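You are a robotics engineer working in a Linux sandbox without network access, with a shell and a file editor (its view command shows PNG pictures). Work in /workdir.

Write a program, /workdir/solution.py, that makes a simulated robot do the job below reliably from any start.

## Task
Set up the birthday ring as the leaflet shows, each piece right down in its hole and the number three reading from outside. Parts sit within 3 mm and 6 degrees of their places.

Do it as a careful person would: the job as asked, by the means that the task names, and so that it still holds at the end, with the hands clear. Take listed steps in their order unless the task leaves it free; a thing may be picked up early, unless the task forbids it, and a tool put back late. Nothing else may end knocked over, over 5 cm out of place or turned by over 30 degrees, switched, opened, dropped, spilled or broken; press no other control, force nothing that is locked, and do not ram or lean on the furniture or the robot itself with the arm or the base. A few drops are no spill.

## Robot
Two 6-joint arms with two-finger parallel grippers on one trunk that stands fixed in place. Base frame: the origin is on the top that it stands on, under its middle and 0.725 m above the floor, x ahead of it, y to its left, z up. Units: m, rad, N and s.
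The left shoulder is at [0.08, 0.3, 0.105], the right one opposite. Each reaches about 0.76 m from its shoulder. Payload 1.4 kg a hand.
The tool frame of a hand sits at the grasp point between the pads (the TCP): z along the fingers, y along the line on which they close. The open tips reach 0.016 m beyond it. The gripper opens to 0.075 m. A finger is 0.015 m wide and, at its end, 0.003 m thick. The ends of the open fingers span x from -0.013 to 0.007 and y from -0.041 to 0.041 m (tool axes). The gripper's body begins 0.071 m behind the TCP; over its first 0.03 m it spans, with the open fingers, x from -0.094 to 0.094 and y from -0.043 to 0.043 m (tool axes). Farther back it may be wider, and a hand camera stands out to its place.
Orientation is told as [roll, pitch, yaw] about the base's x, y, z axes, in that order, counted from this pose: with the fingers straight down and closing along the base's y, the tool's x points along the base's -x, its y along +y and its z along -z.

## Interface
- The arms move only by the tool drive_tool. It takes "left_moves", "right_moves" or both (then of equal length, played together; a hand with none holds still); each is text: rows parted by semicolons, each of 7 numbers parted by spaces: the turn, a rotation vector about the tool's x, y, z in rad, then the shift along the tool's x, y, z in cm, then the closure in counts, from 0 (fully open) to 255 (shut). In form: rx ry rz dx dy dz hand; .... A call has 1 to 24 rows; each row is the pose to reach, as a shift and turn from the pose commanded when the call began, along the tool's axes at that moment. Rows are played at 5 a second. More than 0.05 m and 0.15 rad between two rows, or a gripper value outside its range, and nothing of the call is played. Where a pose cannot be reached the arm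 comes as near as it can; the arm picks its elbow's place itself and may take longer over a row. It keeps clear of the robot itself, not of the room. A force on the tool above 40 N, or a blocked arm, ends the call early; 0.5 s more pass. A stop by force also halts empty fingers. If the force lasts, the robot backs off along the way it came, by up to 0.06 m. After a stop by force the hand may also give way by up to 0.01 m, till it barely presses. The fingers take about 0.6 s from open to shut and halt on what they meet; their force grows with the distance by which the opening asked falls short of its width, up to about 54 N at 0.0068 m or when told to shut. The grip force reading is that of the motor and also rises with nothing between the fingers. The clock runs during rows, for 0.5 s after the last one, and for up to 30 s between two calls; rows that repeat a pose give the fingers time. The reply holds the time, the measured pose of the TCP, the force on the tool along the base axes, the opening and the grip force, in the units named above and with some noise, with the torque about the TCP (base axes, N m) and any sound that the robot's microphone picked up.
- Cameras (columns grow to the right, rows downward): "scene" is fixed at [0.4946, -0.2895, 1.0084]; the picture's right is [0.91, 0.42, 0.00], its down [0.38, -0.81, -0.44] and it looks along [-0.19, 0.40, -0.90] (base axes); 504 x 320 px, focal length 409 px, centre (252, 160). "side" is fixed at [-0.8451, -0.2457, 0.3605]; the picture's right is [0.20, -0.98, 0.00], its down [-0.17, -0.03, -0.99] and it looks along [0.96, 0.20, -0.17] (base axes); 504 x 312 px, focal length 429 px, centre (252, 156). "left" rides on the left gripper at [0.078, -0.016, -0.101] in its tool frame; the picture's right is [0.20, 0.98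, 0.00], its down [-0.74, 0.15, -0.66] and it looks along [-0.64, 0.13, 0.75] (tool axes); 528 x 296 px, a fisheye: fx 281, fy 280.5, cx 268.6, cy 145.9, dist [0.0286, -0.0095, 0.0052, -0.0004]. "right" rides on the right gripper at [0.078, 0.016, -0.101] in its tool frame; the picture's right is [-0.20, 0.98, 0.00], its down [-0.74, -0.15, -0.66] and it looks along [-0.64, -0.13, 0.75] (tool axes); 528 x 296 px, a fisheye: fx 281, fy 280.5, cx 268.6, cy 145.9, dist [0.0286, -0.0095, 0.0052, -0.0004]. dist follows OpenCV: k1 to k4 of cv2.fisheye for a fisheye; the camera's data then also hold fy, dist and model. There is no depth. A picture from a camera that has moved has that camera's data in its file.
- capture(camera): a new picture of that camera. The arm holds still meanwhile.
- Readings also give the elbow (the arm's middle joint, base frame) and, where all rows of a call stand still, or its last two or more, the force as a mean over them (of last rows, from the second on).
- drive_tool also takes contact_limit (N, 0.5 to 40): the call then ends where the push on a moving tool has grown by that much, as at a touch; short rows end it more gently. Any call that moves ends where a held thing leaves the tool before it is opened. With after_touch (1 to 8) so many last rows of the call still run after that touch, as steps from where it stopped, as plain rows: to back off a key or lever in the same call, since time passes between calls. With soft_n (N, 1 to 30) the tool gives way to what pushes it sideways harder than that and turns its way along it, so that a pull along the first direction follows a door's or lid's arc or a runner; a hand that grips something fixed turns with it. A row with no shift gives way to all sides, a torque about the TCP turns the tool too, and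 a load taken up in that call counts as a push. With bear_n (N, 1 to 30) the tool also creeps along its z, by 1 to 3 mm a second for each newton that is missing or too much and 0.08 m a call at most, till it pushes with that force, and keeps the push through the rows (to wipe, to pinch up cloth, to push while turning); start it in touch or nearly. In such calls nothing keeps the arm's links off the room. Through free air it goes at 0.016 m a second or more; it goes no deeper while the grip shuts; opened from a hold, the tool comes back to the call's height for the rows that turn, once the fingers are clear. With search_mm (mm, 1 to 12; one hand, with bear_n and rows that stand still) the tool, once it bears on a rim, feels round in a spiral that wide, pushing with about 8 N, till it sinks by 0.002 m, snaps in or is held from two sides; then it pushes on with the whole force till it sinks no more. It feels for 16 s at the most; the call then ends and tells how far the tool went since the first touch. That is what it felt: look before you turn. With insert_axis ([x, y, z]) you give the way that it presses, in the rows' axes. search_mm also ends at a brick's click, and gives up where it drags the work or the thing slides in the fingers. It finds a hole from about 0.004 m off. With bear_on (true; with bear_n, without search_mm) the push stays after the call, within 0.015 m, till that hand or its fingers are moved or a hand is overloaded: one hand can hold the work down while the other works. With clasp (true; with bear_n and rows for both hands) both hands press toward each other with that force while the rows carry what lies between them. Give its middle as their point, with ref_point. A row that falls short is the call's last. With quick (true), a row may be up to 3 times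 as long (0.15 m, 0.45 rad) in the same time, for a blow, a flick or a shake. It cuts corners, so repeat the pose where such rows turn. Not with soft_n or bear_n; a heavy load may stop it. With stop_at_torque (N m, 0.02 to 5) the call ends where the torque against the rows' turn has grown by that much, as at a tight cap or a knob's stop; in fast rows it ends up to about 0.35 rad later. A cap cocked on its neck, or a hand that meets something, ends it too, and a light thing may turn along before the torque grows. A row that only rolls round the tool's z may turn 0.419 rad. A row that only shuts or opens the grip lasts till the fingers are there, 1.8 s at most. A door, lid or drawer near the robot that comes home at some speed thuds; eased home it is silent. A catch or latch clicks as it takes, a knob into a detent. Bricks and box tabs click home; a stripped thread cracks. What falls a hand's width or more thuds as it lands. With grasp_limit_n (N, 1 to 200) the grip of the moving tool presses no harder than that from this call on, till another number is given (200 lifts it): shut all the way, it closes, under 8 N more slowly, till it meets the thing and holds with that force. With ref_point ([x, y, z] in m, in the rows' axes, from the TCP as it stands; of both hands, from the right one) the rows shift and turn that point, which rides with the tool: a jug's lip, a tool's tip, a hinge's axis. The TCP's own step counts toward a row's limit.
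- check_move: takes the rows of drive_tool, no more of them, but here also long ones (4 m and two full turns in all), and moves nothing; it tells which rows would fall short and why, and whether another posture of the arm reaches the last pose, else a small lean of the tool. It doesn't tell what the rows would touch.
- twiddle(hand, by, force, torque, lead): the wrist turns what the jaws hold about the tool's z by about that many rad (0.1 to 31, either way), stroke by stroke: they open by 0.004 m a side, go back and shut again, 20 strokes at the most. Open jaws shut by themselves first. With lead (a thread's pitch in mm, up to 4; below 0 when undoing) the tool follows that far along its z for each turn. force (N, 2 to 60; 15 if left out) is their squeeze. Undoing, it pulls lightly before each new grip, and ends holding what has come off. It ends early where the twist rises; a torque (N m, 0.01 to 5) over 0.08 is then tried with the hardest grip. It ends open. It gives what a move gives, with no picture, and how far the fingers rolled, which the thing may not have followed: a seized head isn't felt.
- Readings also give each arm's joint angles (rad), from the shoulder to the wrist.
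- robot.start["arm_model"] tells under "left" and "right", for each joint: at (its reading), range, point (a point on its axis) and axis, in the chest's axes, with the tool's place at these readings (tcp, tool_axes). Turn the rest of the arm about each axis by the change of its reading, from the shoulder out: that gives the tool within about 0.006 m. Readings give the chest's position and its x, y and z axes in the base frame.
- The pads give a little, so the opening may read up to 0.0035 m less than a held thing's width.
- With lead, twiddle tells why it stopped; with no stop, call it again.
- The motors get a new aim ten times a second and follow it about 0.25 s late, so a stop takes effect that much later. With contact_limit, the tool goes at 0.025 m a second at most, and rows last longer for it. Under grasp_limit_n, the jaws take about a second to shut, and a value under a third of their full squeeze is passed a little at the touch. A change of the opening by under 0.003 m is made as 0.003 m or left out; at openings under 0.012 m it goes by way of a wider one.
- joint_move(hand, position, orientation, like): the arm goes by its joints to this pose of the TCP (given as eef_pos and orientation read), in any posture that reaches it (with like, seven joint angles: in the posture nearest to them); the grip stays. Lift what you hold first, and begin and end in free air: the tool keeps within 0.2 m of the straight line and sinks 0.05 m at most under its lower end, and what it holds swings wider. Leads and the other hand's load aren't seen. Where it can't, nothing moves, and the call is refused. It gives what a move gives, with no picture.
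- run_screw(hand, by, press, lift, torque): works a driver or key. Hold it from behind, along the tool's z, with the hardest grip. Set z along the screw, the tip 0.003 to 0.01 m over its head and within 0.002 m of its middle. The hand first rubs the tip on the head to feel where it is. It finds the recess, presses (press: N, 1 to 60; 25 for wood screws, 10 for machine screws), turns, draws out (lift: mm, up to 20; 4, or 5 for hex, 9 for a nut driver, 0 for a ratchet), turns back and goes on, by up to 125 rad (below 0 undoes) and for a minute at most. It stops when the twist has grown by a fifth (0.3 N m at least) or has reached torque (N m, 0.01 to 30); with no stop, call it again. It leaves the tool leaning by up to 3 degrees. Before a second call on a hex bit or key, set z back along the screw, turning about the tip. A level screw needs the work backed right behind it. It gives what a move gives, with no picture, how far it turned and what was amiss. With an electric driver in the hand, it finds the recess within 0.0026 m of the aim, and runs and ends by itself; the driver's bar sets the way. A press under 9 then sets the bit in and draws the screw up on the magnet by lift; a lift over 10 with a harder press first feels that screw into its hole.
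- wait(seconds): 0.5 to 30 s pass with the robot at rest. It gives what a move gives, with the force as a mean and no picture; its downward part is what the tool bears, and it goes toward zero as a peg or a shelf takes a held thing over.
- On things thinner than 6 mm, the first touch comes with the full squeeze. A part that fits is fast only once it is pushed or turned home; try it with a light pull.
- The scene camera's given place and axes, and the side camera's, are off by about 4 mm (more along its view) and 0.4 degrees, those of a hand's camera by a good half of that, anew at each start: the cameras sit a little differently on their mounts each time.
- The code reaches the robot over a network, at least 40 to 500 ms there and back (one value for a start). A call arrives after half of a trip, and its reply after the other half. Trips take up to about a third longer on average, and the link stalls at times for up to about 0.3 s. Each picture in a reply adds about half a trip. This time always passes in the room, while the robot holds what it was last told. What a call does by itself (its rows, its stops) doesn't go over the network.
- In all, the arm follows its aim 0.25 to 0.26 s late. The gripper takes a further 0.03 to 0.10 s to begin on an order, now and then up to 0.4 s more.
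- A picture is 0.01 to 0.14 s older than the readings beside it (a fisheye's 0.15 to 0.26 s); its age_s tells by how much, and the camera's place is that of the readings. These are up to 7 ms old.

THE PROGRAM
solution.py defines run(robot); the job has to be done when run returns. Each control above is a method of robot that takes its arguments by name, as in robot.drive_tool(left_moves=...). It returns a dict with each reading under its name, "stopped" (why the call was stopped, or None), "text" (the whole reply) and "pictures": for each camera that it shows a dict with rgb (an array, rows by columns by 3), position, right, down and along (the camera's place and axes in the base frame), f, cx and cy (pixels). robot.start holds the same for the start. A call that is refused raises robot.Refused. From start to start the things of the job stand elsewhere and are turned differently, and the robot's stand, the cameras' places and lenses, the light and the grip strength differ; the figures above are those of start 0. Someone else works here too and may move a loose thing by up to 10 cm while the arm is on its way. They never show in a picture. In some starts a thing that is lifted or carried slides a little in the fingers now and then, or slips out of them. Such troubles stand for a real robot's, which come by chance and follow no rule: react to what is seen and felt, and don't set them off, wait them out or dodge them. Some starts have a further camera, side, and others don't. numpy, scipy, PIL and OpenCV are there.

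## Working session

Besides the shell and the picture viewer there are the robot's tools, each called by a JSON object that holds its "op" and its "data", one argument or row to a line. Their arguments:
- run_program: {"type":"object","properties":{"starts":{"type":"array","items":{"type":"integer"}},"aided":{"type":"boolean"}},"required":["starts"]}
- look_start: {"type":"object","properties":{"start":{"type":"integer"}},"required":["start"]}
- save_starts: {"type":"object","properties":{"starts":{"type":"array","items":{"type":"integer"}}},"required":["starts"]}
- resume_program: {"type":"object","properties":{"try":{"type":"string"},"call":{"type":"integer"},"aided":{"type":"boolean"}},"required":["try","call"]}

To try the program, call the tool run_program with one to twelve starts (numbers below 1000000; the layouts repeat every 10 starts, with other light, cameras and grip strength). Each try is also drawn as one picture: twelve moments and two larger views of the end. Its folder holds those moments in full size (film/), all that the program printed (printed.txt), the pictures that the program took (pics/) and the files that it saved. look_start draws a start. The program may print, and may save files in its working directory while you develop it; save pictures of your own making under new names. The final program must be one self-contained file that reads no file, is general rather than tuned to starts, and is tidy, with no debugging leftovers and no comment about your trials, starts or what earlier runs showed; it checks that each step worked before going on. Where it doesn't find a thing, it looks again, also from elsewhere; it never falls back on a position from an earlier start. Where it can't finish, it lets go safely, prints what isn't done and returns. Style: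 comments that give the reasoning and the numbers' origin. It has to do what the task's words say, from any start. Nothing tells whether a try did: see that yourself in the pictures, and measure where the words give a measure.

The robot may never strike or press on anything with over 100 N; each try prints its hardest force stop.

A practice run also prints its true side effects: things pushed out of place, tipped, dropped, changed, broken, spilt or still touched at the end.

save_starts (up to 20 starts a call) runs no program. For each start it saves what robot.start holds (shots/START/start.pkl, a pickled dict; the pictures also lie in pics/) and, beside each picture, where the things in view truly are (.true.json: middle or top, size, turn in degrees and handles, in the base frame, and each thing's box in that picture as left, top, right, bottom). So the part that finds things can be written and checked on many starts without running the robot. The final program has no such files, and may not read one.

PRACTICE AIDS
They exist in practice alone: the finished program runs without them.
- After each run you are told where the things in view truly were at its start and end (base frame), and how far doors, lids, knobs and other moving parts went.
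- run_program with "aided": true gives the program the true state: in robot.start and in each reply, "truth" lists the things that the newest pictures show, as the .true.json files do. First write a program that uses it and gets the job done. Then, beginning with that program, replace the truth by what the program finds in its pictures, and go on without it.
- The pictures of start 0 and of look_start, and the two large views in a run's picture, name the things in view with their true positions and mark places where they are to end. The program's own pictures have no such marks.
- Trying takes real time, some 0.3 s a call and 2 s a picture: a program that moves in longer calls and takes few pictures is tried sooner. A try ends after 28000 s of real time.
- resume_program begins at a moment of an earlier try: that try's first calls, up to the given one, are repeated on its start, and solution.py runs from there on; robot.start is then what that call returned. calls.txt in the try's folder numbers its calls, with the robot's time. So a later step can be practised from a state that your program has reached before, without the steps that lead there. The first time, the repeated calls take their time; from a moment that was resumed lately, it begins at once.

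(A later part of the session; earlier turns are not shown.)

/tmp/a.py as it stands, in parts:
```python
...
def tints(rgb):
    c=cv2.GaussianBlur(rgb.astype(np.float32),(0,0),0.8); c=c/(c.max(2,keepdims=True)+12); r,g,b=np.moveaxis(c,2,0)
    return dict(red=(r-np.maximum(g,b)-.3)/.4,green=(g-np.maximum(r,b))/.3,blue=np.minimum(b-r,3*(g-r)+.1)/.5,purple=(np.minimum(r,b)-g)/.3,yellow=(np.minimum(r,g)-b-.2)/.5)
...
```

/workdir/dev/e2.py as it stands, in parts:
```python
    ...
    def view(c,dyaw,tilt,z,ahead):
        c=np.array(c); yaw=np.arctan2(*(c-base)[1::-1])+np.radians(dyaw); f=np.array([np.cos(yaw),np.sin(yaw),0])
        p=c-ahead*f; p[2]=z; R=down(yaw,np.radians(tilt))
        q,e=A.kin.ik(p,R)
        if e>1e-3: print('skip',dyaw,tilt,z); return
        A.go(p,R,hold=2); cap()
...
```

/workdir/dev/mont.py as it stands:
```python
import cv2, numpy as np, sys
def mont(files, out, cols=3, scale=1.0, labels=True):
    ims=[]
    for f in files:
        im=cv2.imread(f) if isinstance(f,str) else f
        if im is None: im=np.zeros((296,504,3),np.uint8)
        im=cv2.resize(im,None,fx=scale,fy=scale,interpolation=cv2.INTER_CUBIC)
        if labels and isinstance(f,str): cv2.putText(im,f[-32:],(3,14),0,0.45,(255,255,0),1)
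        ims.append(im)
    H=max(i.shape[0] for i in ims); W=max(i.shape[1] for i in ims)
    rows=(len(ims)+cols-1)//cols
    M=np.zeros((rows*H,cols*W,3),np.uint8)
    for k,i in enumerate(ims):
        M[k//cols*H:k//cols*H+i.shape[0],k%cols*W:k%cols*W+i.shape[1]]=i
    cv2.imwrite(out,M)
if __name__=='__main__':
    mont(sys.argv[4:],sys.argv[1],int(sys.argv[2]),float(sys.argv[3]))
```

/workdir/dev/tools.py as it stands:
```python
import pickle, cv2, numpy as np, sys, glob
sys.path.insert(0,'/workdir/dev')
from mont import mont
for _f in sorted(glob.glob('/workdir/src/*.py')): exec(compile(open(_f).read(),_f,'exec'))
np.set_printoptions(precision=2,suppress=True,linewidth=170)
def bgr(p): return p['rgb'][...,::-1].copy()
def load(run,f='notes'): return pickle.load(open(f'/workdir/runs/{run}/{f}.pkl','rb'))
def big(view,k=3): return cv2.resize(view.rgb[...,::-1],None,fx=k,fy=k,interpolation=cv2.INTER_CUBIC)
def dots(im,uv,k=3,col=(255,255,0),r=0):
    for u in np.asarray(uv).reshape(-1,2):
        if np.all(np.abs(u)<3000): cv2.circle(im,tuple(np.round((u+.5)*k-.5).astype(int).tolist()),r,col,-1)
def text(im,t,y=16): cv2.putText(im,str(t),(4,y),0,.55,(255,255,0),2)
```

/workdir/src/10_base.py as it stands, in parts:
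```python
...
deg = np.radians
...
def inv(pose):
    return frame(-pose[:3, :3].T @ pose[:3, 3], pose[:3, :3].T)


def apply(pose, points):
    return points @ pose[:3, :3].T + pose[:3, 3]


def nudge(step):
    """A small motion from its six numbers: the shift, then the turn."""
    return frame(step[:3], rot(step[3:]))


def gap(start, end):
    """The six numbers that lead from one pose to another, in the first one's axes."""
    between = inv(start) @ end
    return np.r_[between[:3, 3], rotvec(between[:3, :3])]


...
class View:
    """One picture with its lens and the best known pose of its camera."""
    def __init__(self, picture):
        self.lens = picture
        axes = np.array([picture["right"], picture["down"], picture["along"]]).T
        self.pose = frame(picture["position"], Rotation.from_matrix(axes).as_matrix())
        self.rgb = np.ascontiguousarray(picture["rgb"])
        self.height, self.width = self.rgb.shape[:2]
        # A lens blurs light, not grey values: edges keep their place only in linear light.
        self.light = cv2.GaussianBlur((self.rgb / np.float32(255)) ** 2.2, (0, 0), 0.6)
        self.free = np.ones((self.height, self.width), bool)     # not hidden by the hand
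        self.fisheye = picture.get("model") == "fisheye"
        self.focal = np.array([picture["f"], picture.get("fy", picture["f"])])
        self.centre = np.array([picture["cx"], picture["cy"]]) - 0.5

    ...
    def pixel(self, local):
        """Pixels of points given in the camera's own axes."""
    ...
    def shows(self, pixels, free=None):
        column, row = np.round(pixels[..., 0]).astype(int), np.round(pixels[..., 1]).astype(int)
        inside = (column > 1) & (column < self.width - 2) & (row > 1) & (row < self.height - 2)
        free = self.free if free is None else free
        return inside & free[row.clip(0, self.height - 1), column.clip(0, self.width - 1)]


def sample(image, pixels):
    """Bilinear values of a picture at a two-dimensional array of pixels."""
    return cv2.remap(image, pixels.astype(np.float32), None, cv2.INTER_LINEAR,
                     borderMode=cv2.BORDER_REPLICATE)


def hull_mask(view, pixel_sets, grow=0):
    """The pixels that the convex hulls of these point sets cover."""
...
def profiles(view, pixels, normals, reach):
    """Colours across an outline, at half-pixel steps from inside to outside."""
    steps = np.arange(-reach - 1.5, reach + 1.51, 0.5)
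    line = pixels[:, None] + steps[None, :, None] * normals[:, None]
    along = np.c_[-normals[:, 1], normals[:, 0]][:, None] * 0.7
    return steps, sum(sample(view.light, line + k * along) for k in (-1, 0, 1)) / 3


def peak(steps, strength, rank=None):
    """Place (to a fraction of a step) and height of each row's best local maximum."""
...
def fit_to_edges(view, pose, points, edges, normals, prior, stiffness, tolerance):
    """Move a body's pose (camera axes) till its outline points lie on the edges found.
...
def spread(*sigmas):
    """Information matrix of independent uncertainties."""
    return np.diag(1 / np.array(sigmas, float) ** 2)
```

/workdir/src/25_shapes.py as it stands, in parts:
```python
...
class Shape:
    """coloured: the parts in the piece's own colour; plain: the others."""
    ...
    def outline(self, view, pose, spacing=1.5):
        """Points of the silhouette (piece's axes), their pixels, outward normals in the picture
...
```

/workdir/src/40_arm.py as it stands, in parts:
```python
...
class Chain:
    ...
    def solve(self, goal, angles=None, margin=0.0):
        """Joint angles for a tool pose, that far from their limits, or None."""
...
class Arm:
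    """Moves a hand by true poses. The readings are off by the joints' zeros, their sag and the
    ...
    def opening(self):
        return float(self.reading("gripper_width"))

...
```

View /workdir/v/a.png

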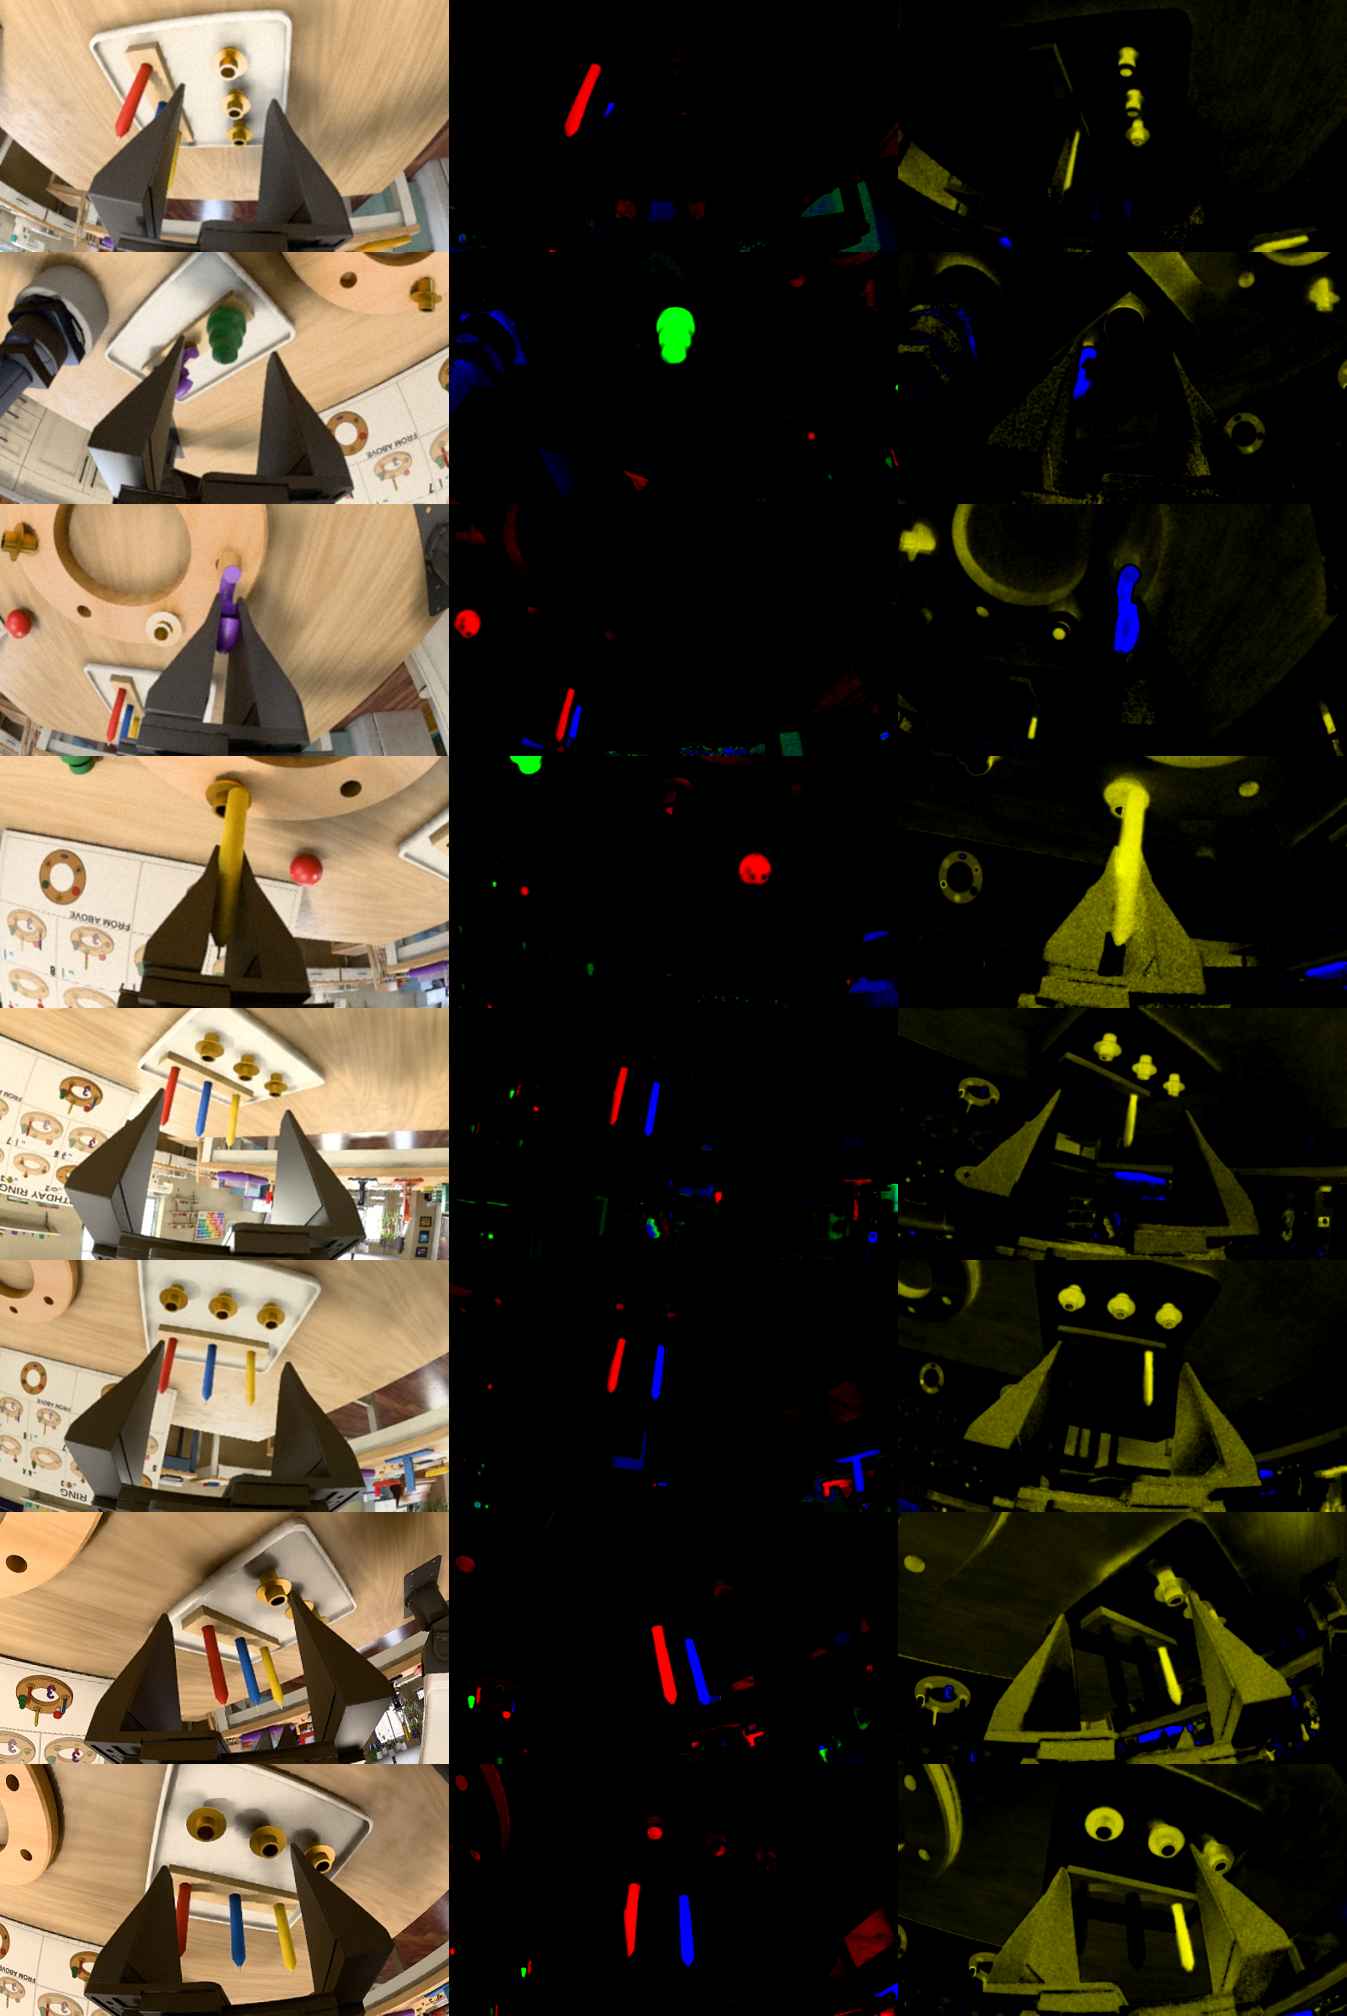

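```bash
cd /workdir && cat > src/27_fit.py <<'E'


def tint_maps(rgb):
    """How much each pixel looks like each of the pieces' colours, from 0 to 1. The offsets lie
    just above what the pale wood reaches; yellow stands for brass too."""
    smooth = cv2.GaussianBlur(rgb.astype(np.float32), (0, 0), 0.6)
    top = smooth.max(axis=2)
    r, g, b = np.moveaxis(smooth, 2, 0) / (top + 12)
    maps = {"red": (r - np.maximum(g, b) - 0.3) / 0.3,
            "green": (g - np.maximum(r, b)) / 0.2,
            "blue": np.minimum(b - r, 3 * (g - r) + 0.1) / 0.4,
            "purple": (np.minimum(r, b) - g) / 0.2,
            "yellow": (np.minimum(r, g) - b - 0.25) / 0.35,
            "dark": (150 - top) / 80}
    return {name: value.clip(0, 1) for name, value in maps.items()}


def shape_edges(view, shape, colour, pose, free, reach):
    """Outline points in view, the edges found across them, their normals and whether each
    edge is clear."""
    points, pixels, normals, part = shape.outline(view, pose)
    seen = view.shows(pixels, free)
    if seen.sum() < 8:
        return points[:0], pixels[:0], normals[:0], seen[:0]
    points, pixels, normals, part = points[seen], pixels[seen], normals[seen], part[seen]
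    steps, colours = profiles(view, pixels, normals, reach)
    tint = sample(view.tints[colour], pixels[:, None] + steps[None, :, None] * normals[:, None])
    change = (colours[:, 4:] - colours[:, :-4]) / (colours.mean(axis=1, keepdims=True) + 0.05)
    strength = np.where(part[:, None] < 0, change.mean(axis=2), np.sqrt(np.mean(change ** 2, axis=2)))
    # Among several edges, the one where the piece's colour ends is its own, and a near one is
    # likelier than a far one.
    fading = np.where(((part >= 0) & (part < shape.coloured))[:, None], (tint[:, :-4] - tint[:, 4:]).clip(0), 0)
    rank = strength.clip(0, 1) * (0.15 + fading) / (1 + (steps[2:-2] / reach) ** 2)
    offset, height = peak(steps[2:-2], strength, rank)
    edges = pixels + offset[:, None] * normals
    return points, edges, normals, (height > 0.12) & view.shows(edges, free)


def fit_shape(view, shape, colour, guess, stiffness, free, start=None, reaches=(6, 4, 2.5, 2, 1.5)):
    """A shape's pose in the camera's axes, its information, and the share of the outline in
    view that lies on edges."""
    pose = guess if start is None else start
    for reach in reaches:
        points, edges, normals, found = shape_edges(view, shape, colour, pose, free, reach)
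        if found.sum() < 8:
            return guess, np.zeros((6, 6)), 0.0
        pose, information, miss = fit_to_edges(view, pose, points[found], edges[found], normals[found],
                                               guess, stiffness, max(0.35, reach / 5))
    return pose, information, np.sum(np.abs(miss) < 0.8) / len(points)
E
python3 - <<'E'
import re
s=open('src/10_base.py').read()
s=s.replace("""        self.free = np.ones((self.height""","""        self.tints = tint_maps(self.rgb)
        self.free = np.ones((self.height""")
open('src/10_base.py','w').write(s)
E
cat > dev/dims.py <<'E'
# joint fit of a shape's dimensions and its poses in many pictures
from scipy.optimize import least_squares
def fit_dims(make,dims,sig,obs,colour,rounds=(4,2.5,2,1.5,1.5),verbose=True):
    """obs: list of dict(view,guess,stiff,free,[arg],[group]). make(dims,arg)->Shape"""
    d0=np.array(dims,float); d=d0.copy()
    for o in obs: o.setdefault('pose',o['guess'])
    for reach in rounds:
        H=np.diag(1/np.array(sig,float)**2); g=H@(d-d0); tot=[]
        for o in obs:
            col=o.get('colour',colour); v=o['view']; sh=make(d,o.get('arg'))
            o['pose'],_,o['share']=fit_shape(v,sh,col,o['guess'],o['stiff'],o['free'],o['pose'],(reach,reach))
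            if o['share']<.3: continue
            p,e,n,f=shape_edges(v,sh,col,o['pose'],o['free'],reach); p,e,n=p[f],e[f],n[f]
            allp=np.vstack(sh.parts+([sh.mouth] if sh.mouth is not None else []))
            # each outline point moves with the part's corner(s) it lies between
            from scipy.spatial import cKDTree
            def moved(dd):
                s2=make(dd,o.get('arg')); q=[]
                p2,px2,n2,_=s2.outline(v,o['pose'],0.4); j=cKDTree(np.c_[px2,3*n2]).query(np.c_[px,3*n])[1]
                return np.sum((px2[j]-e)*n,axis=1)
            px=v.pixel(apply(o['pose'],p)); r=np.sum((px-e)*n,axis=1); r0=moved(d)
            Jd=np.array([(moved(d+.2*k)-r0)/.2 for k in np.eye(len(d))]).T
            Jp=np.array([np.sum((v.pixel(apply(o['pose']@nudge(1e-5*k),p))-px)*n,axis=1)/1e-5 for k in np.eye(6)]).T
            w=1/(1+(r/max(.35,reach/5))**2)/.6**2
            A=Jp.T@(Jp*w[:,None])+o['stiff']; B=Jp.T@(Jd*w[:,None]); gp=Jp.T@(w*r)+o['stiff']@gap(o['guess'],o['pose'])
            H+=Jd.T@(Jd*w[:,None])-B.T@np.linalg.solve(A,B); g+=Jd.T@(w*r)-B.T@np.linalg.solve(A,gp); tot+=list(r)
        d=d-np.linalg.solve(H,g)
        if verbose: print(reach,d,'med',round(np.median(np.abs(tot)),3),'share',np.mean([o['share'] for o in obs]).round(2))
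    print('sd',np.sqrt(np.diag(np.linalg.inv(H))))
    return d
def show(obs,make,d,colour,out,k=4,half=60,cols=5):
    ims=[]
    for o in obs:
        v=o['view']; sh=make(d,o.get('arg')); im=big(v,k)
        p,e,n,f=shape_edges(v,sh,o.get('colour',colour),o['pose'],o['free'],1.5)
        px=sh.outline(v,o['pose'])[1]; dots(im,px,k,(255,255,0),1 if k>3 else 0); dots(im,e[f],k,(255,0,255),1 if k>3 else 0)
        c=np.round((px.min(0)+px.max(0))/2).astype(int); 
        if half: c=np.clip(c,half,[v.width-half,v.height-half]); im=im[(c[1]-half)*k:(c[1]+half)*k,(c[0]-half)*k:(c[0]+half)*k].copy()
        text(im,f"{o.get('tag','')} {o['share']:.2f}"); ims.append(im)
    mont(ims,out,cols,1)
E
cat > /tmp/f.py <<'E'
exec(open('dev/tools.py').read()); exec(open('dev/dims.py').read())
def make(d,op):
    xb0,xf0,t0,z1,xb1,xf1,t1,z2,xb2,xf2,t2,y0=d
    parts=[]
    for side in (1,-1):
        sec=lambda z,xb,xf,t:[[x,side*(op*500+y0+y),z] for x in (xb,xf) for y in (0,t)]
        parts+=[np.array(sec(16,xb0,xf0,t0)+sec(z1,xb1,xf1,t1))/1e3,np.array(sec(z1,xb1,xf1,t1)+sec(z2,xb2,xf2,t2))/1e3]
    return Shape(parts)
obs=[]
def add(pic,mount,op,tag):
    v=View(pic); free=np.ones_like(v.free); 
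    rail=np.array([[x,y,z] for x in (-0.09,0.0) for y in np.linspace(-0.07,0.07,9) for z in (-0.056,-0.1)])
    free&=~hull_mask(v,[v.pixel(apply(inv(mount),rail))])
    obs.append(dict(view=v,guess=inv(mount),stiff=spread(*[.002]*3,*[deg(.3)]*3),free=free,arg=op,tag=tag))
for s in (0,1,2,3,4,5,6,7,8,10,11,12,13,14,15,16,17,19):
    st=pickle.load(open(f'shots/{s}/start.pkl','rb'))
    class R: start=st
    for side in ('left','right'):
        A=Arm(R,side); add(st['pictures'][side],A.read_mount,A.opening(),f'{s}{side}')
        if s<3: print(A.read_mount[:3,3]*1e3,A.opening(),st['pictures'][side]['f'])
N=load('007_start1')
for n in N:
    if n[0].endswith('back') or n[0].endswith('far'): add(n[1],n[3],n[4],n[0])
d=fit_dims(make,[4,-10,2,-15,5,-35,9,-58,5,-75,26,0],[5,5,2,10,5,10,5,3,5,10,5,1],obs,'dark',rounds=(8,6,4,3,2,1.5,1.5))
for o in obs: print(o['tag'],gap(o['guess'],o['pose'])*1e3,round(o['share'],2))
show(obs[:4]+obs[-4:],make,d,'dark','v/a.png',2,0,2)
E
time python3 /tmp/f.py
```

```text
[  78.23  -16.01 -101.34] 0.0751 281.0
[  78.11   16.36 -101.31] 0.0751 281.0
[  78.4   -16.26 -101.44] 0.0751 281.0
[  77.74   16.4  -101.56] 0.0751 281.0
[  78.13  -16.1  -101.47] 0.0752 281.0
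[  78.06   16.32 -101.18] 0.0752 281.0
8 [  4.47  -8.72   2.62 -13.67   7.47 -29.78   6.02 -61.54   8.02 -53.4   24.65   0.48] med 0.453 share 0.67
6 [  4.23  -8.54   2.89 -14.97   7.54 -30.74   6.1  -62.59   9.41 -56.32  23.56   0.58] med 0.276 share 0.87
4 [  4.34  -8.28   2.92 -15.12   7.61 -30.67   6.15 -62.69  10.03 -56.74  23.22   0.52] med 0.185 share 0.89
3 [  4.4   -8.15   2.93 -15.03   7.51 -30.52   6.26 -62.61  10.01 -56.83  23.34   0.5 ] med 0.153 share 0.89
2 [  4.43  -8.1    2.93 -14.84   7.31 -30.38   6.4  -62.4    9.65 -56.81  23.71   0.5 ] med 0.135 share 0.89
1.5 [  4.49  -8.04   2.92 -14.69   7.2  -30.25   6.48 -62.25   9.43 -56.71  23.94   0.48] med 0.129 share 0.89
1.5 [  4.5   -8.03   2.91 -14.62   7.13 -30.23   6.52 -62.18   9.3  -56.72  24.04   0.48] med 0.126 share 0.89
sd [0.3  0.32 0.03 0.13 0.3  0.35 0.05 0.16 0.33 0.5  0.13 0.06]
0left [-0.97  0.36  1.62 -7.18  0.56  6.06] 0.92
0right [-0.08 -0.32  2.34  9.68  1.59 -5.5 ] 0.83
1left [-0.51 -0.08 -0.7  -1.55  0.63  3.05] 0.88
1right [ 0.21 -1.8  -0.41  6.86  7.44  1.54] 0.9
2left [-3.22 -0.73  4.05 -4.44  3.82  7.03] 0.9
2right [ 1.06 -3.5   0.53 10.68  5.81 -1.38] 0.9
3left [ 2.48 -0.69 -0.09 -6.7   4.83  3.53] 0.91
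3right [-2.38 -1.76  0.89 12.29  5.56 -0.21] 0.93
4left [ 0.16  0.89 -1.05 -6.05  3.19  0.93] 0.91
4right [-1.35 -0.29  1.56  7.61 -0.18 -3.02] 0.91
5left [-0.05  0.02 -3.07 -5.34 -1.63  1.97] 0.89
5right [-0.31  0.91 -0.03  9.76 -0.9  -0.67] 0.84
6left [ 0.87 -2.91  0.23 -1.2   7.59  2.27] 0.9
6right [-1.12 -1.81  2.33  8.26  4.82  2.3 ] 0.91
7left [ 0.95  0.5  -0.26 -7.42 -0.43  2.19] 0.89
7right [-1.14  0.96  1.11  4.35  2.93  1.22] 0.91
8left [-0.67 -0.08 -1.78 -3.18  0.2  -0.17] 0.93
8right [ 1.44 -0.15 -2.58  7.62  3.85 -0.97] 0.9
10left [ 0.39  1.75 -0.53 -6.17  5.38 -0.05] 0.9
10right [ 3.98 -0.19 -3.13 10.24  8.29 -2.17] 0.87
11left [-2.01 -1.27  0.54 -0.5   1.79  3.  ] 0.93
11right [ 0.35 -0.86 -0.65 13.86  6.2  -1.83] 0.87
12left [-0.54 -2.37  1.67 -5.99  7.21  6.23] 0.92
12right [-0.04  1.06  1.88  3.99  2.91  1.37] 0.78
13left [-0.7   0.05  3.35 -4.21  2.29  2.57] 0.91
13right [ 0.58  2.47  0.83  6.7   6.71 -3.83] 0.81
14left [ 0.32 -1.9  -2.18 -3.78  3.75  1.15] 0.91
14right [-0.31 -0.7   2.95  9.71  5.11 -1.47] 0.91
15left [-0.09  1.53 -2.54 -9.51 -0.46  6.2 ] 0.87
15right [-2.21  2.21  4.29  6.15  3.81 -4.55] 0.87
16left [ 2.72 -0.99 -1.58 -2.24  7.51  4.34] 0.91
16right [-0.39  0.95 -0.21 10.6   4.9   0.08] 0.92
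17left [-2.49  2.42 -0.23 -3.19  0.12  1.08] 0.88
17right [ 1.29 -0.98  0.05 12.05  7.68 -2.4 ] 0.86
19left [ 3.35  1.19 -0.57 -6.62  4.67  2.59] 0.88
19right [-1.01 -0.37 -1.43  9.17 -0.18  0.75] 0.88
holder far [  0.2    0.36  -0.11 -11.77  -5.42   3.04] 0.91
holder back [  0.38   0.27  -0.25 -13.97  -5.17  -2.27] 0.89
holder far [  0.37   0.29  -0.34 -12.89  -5.76  -0.  ] 0.9
holder back [  0.11   0.37   0.24 -13.87  -4.58  -1.01] 0.91
holder far [  0.32   0.35  -0.11 -11.74  -3.41   3.47] 0.9
holder back [  0.16   0.39   0.14 -13.31  -4.69   1.03] 0.87
fir far [  0.3    0.34  -0.14 -12.72  -4.88   0.97] 0.85
fir back [  0.24   0.36   0.08 -12.84  -4.79   2.  ] 0.87
toad far [  0.3    0.32  -0.2  -12.39  -4.93   1.38] 0.94
toad back [  0.45   0.33  -0.38 -12.1   -2.72   1.57] 0.9
three far [  0.42   0.27  -0.41 -12.78  -5.07   0.47] 0.91
three back [ -0.35   0.47   1.22 -16.73 -11.85  -4.85] 0.89
red b far [  0.5    0.32  -0.43 -12.08  -4.5    2.04] 0.85
red b back [ -0.25   0.5    1.27 -16.38 -10.85  -0.57] 0.81
yellow far [  0.37   0.31  -0.2  -12.35  -2.33   0.11] 0.89
yellow back [  0.44   0.27  -0.23 -17.23  -9.91  -3.05] 0.86
blue far [  0.22   0.37   0.1  -11.87  -3.18   1.06] 0.91
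blue back [ -0.07   0.42   0.82 -16.51 -12.07  -3.59] 0.88
real	0m20.849s
user	0m20.204s
sys	0m0.615s
```

View /workdir/v/a.png

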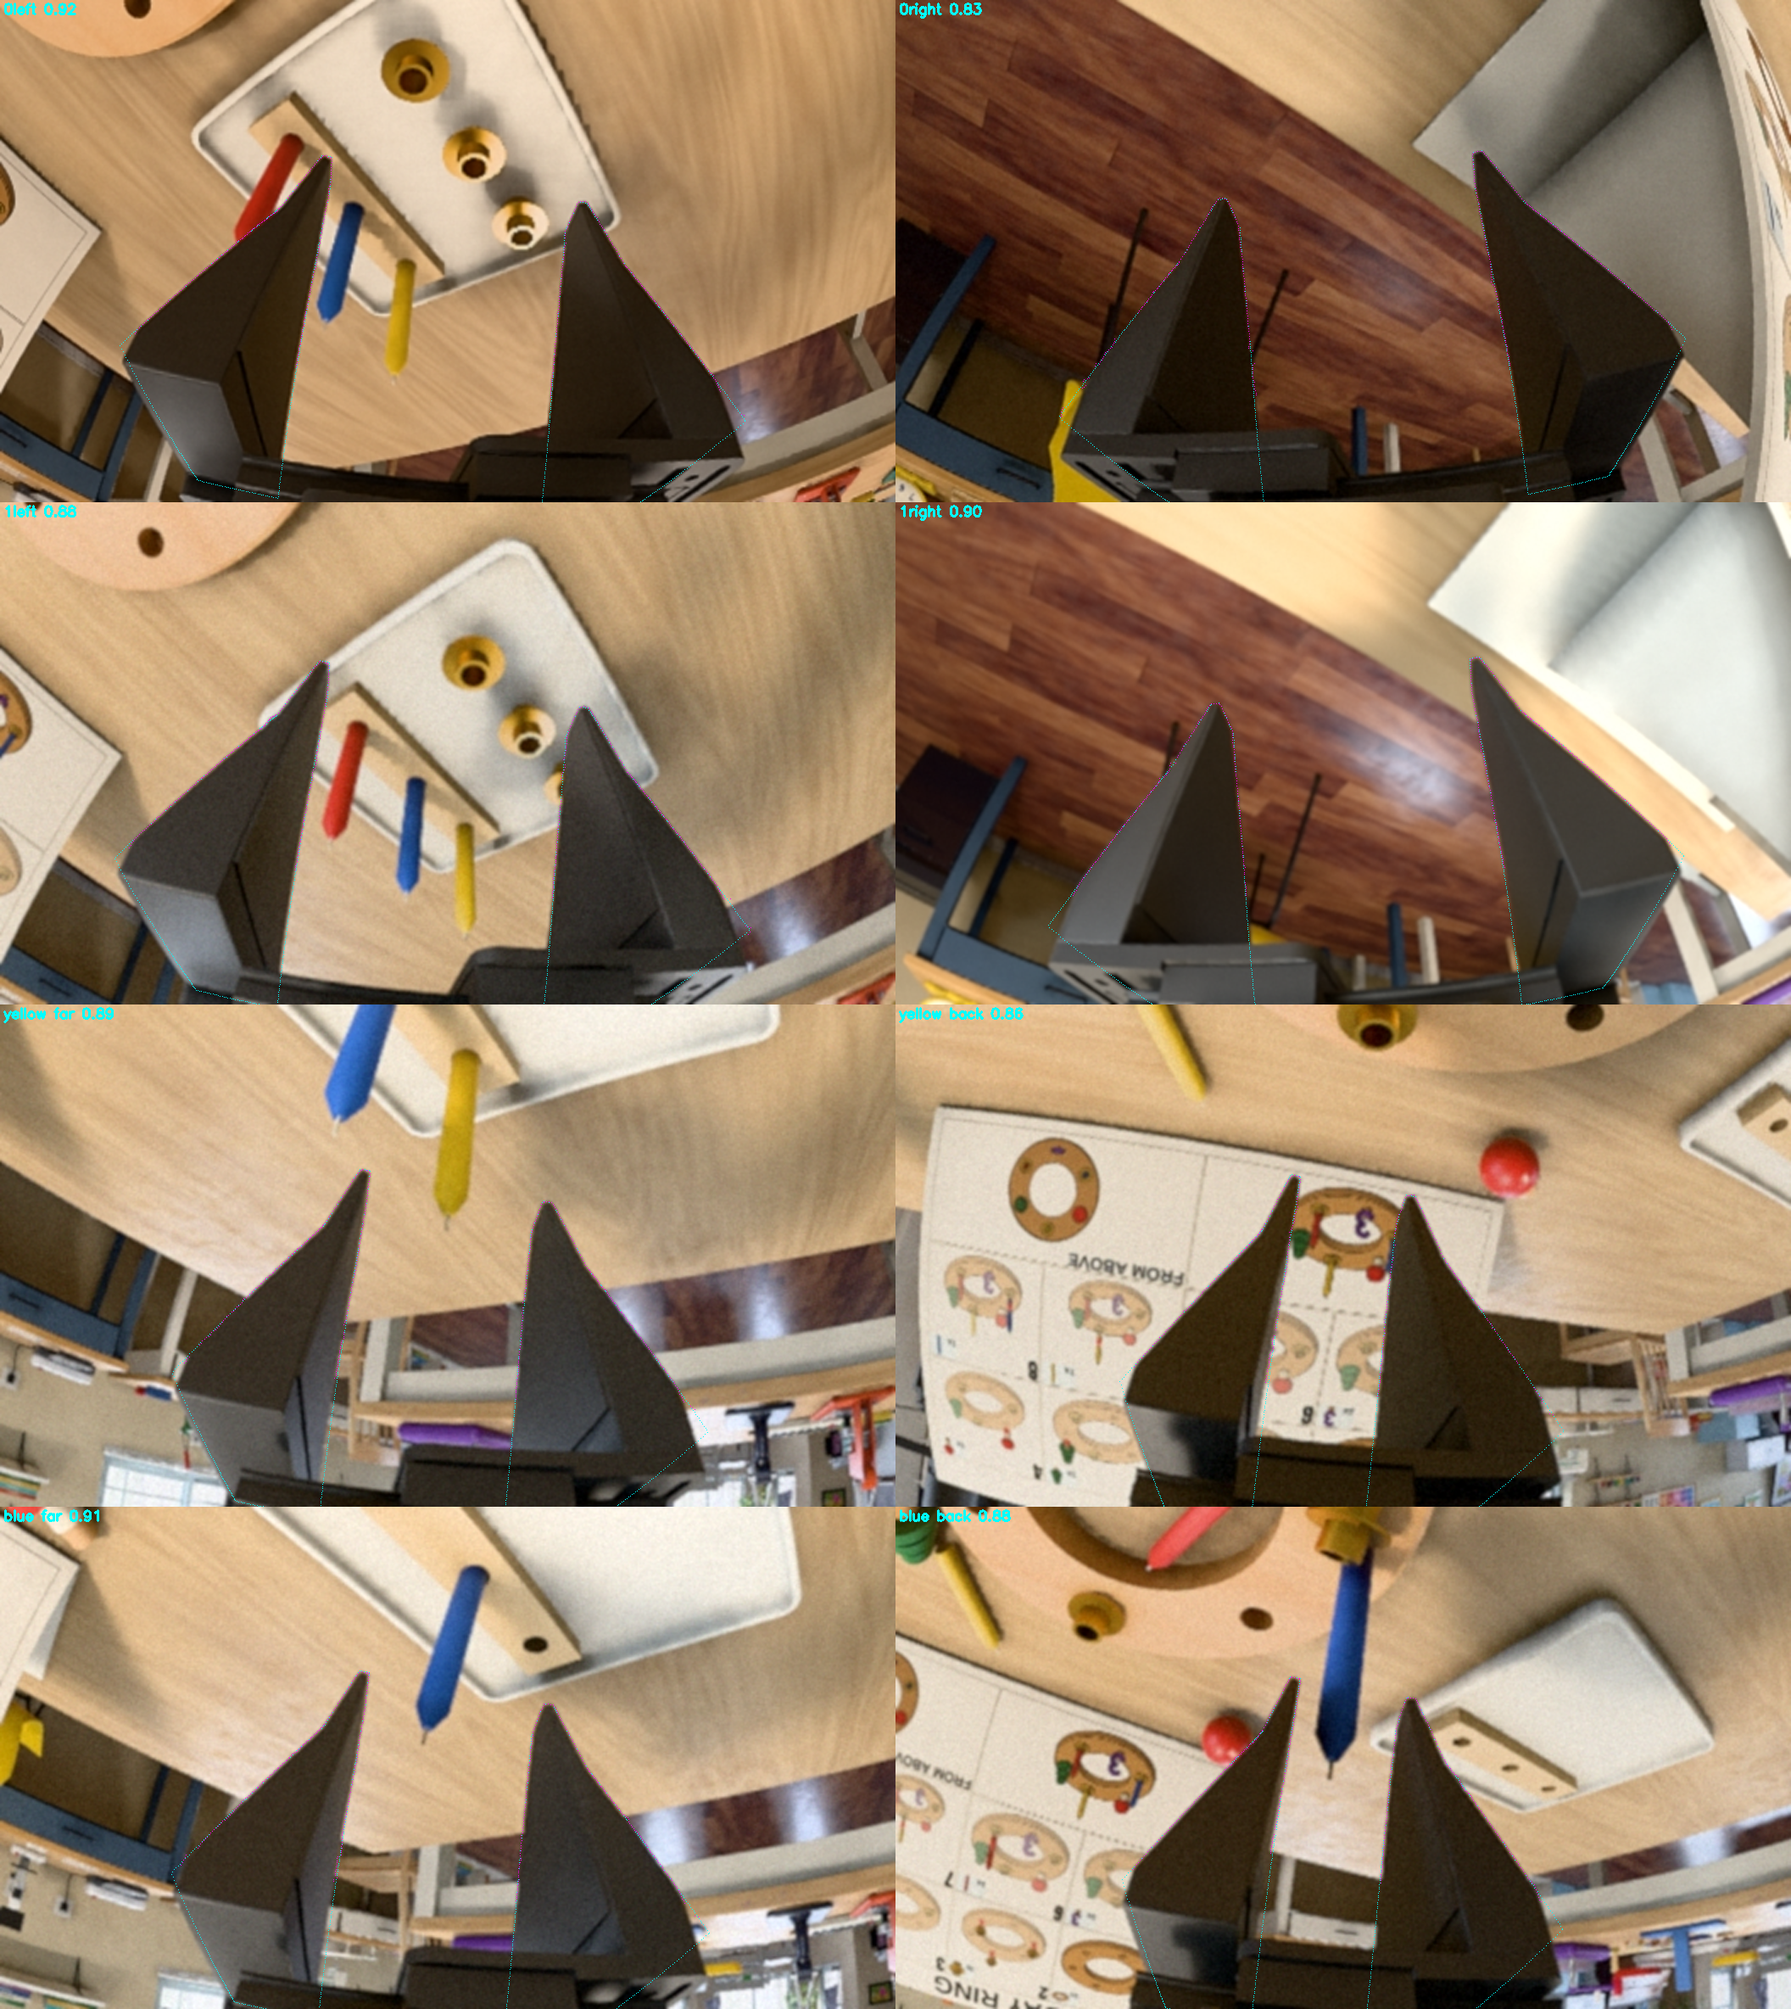

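```bash
cd /workdir && python3 - <<'E'
s=open('/tmp/f.py').read()
s=s.replace("t2,y0=d","t2,y0,y1,y2=d").replace("sec=lambda z,xb,xf,t:[[x,side*(op*500+y0+y),z]","sec=lambda z,xb,xf,t,y0:[[x,side*(op*500+y0+y),z]")
s=s.replace("sec(16,xb0,xf0,t0)","sec(16,xb0,xf0,t0,y0)").replace("sec(z1,xb1,xf1,t1)","sec(z1,xb1,xf1,t1,y1)").replace("sec(z2,xb2,xf2,t2)","sec(z2,xb2,xf2,t2,y2)")
s=s.replace("[4,-10,2,-15,5,-35,9,-58,5,-75,26,0],[5,5,2,10,5,10,5,3,5,10,5,1]","[4.5,-8,2.9,-14.6,7,-30,6.5,-62,9,-57,24,.5,.5,.5],[5,5,2,10,5,10,5,3,5,10,5,1,2,3]").replace("rounds=(8,6,4,3,2,1.5,1.5)","rounds=(6,4,3,2,2,2,1.5,1.5,1.5,1.5)")
s=s.replace("for o in obs: print(o['tag'],gap(o['guess'],o['pose'])*1e3,round(o['share'],2))","""G=np.array([gap(o['guess'],o['pose'])*1e3 for o in obs])
for g in (G[:36:2],G[1:36:2],G[36::2],G[37::2]): print(g.mean(0),g.std(0))""")
open('/tmp/f.py','w').write(s)
E
python3 /tmp/f.py | tail -9
cat > /tmp/g.py <<'E'
exec(open('dev/tools.py').read())
N=load('007_start1'); M=load('006_start1')
ims=[]
for D,i,c in ((N,1,(275,110)),(N,5,(270,110)),(N,31,(265,125)),(N,30,(265,100)),(N,40,(265,100)),(N,41,(265,125)),(N,47,(265,125)),(N,7,(60,140)),(N,50,(265,100)),(N,51,(265,115)),(N,87,(310,60)),(N,80,(265,80))):
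    v=View(D[i][1]); im=big(v,4); x,y=np.clip(c,60,[468,236]); im=im[(y-60)*4:(y+60)*4,(x-60)*4:(x+60)*4].copy(); text(im,f'{i} {D[i][0]}'); ims.append(im)
mont(ims,'v/a.png',4,1)
E
python3 /tmp/g.py
```

```text
1.5 [  5.03  -7.3    3.   -11.02   5.11 -30.92   7.02 -58.47   4.8  -76.2   22.94   0.26   1.03   5.19] med 0.1 share 0.91
1.5 [  5.04  -7.29   3.   -11.03   5.12 -30.91   7.02 -58.47   4.83 -76.11  22.93   0.26   1.03   5.17] med 0.1 share 0.91
1.5 [  5.04  -7.28   3.   -11.04   5.13 -30.91   7.02 -58.47   4.85 -76.07  22.93   0.26   1.03   5.17] med 0.1 share 0.91
1.5 [  5.04  -7.29   3.   -11.05   5.13 -30.91   7.02 -58.45   4.85 -76.05  22.91   0.26   1.03   5.16] med 0.1 share 0.91
sd [0.29 0.31 0.02 0.15 0.3  0.35 0.05 0.19 0.35 0.79 0.2  0.06 0.06 0.16]
[-0.02 -0.04 -0.98  3.04 -0.37 -0.21] [1.68 1.4  1.87 2.41 2.38 1.95]
[-0.1  -0.33 -0.21  0.79  0.54  1.57] [1.45 1.48 1.83 2.19 2.57 2.26]
[ 0.08  0.5  -0.94 -0.01  0.29  1.07] [0.1  0.03 0.16 0.49 1.17 1.04]
[-0.24  0.58 -0.45 -0.61  1.41  1.28] [0.35 0.1  0.57 0.63 1.27 1.18]
```

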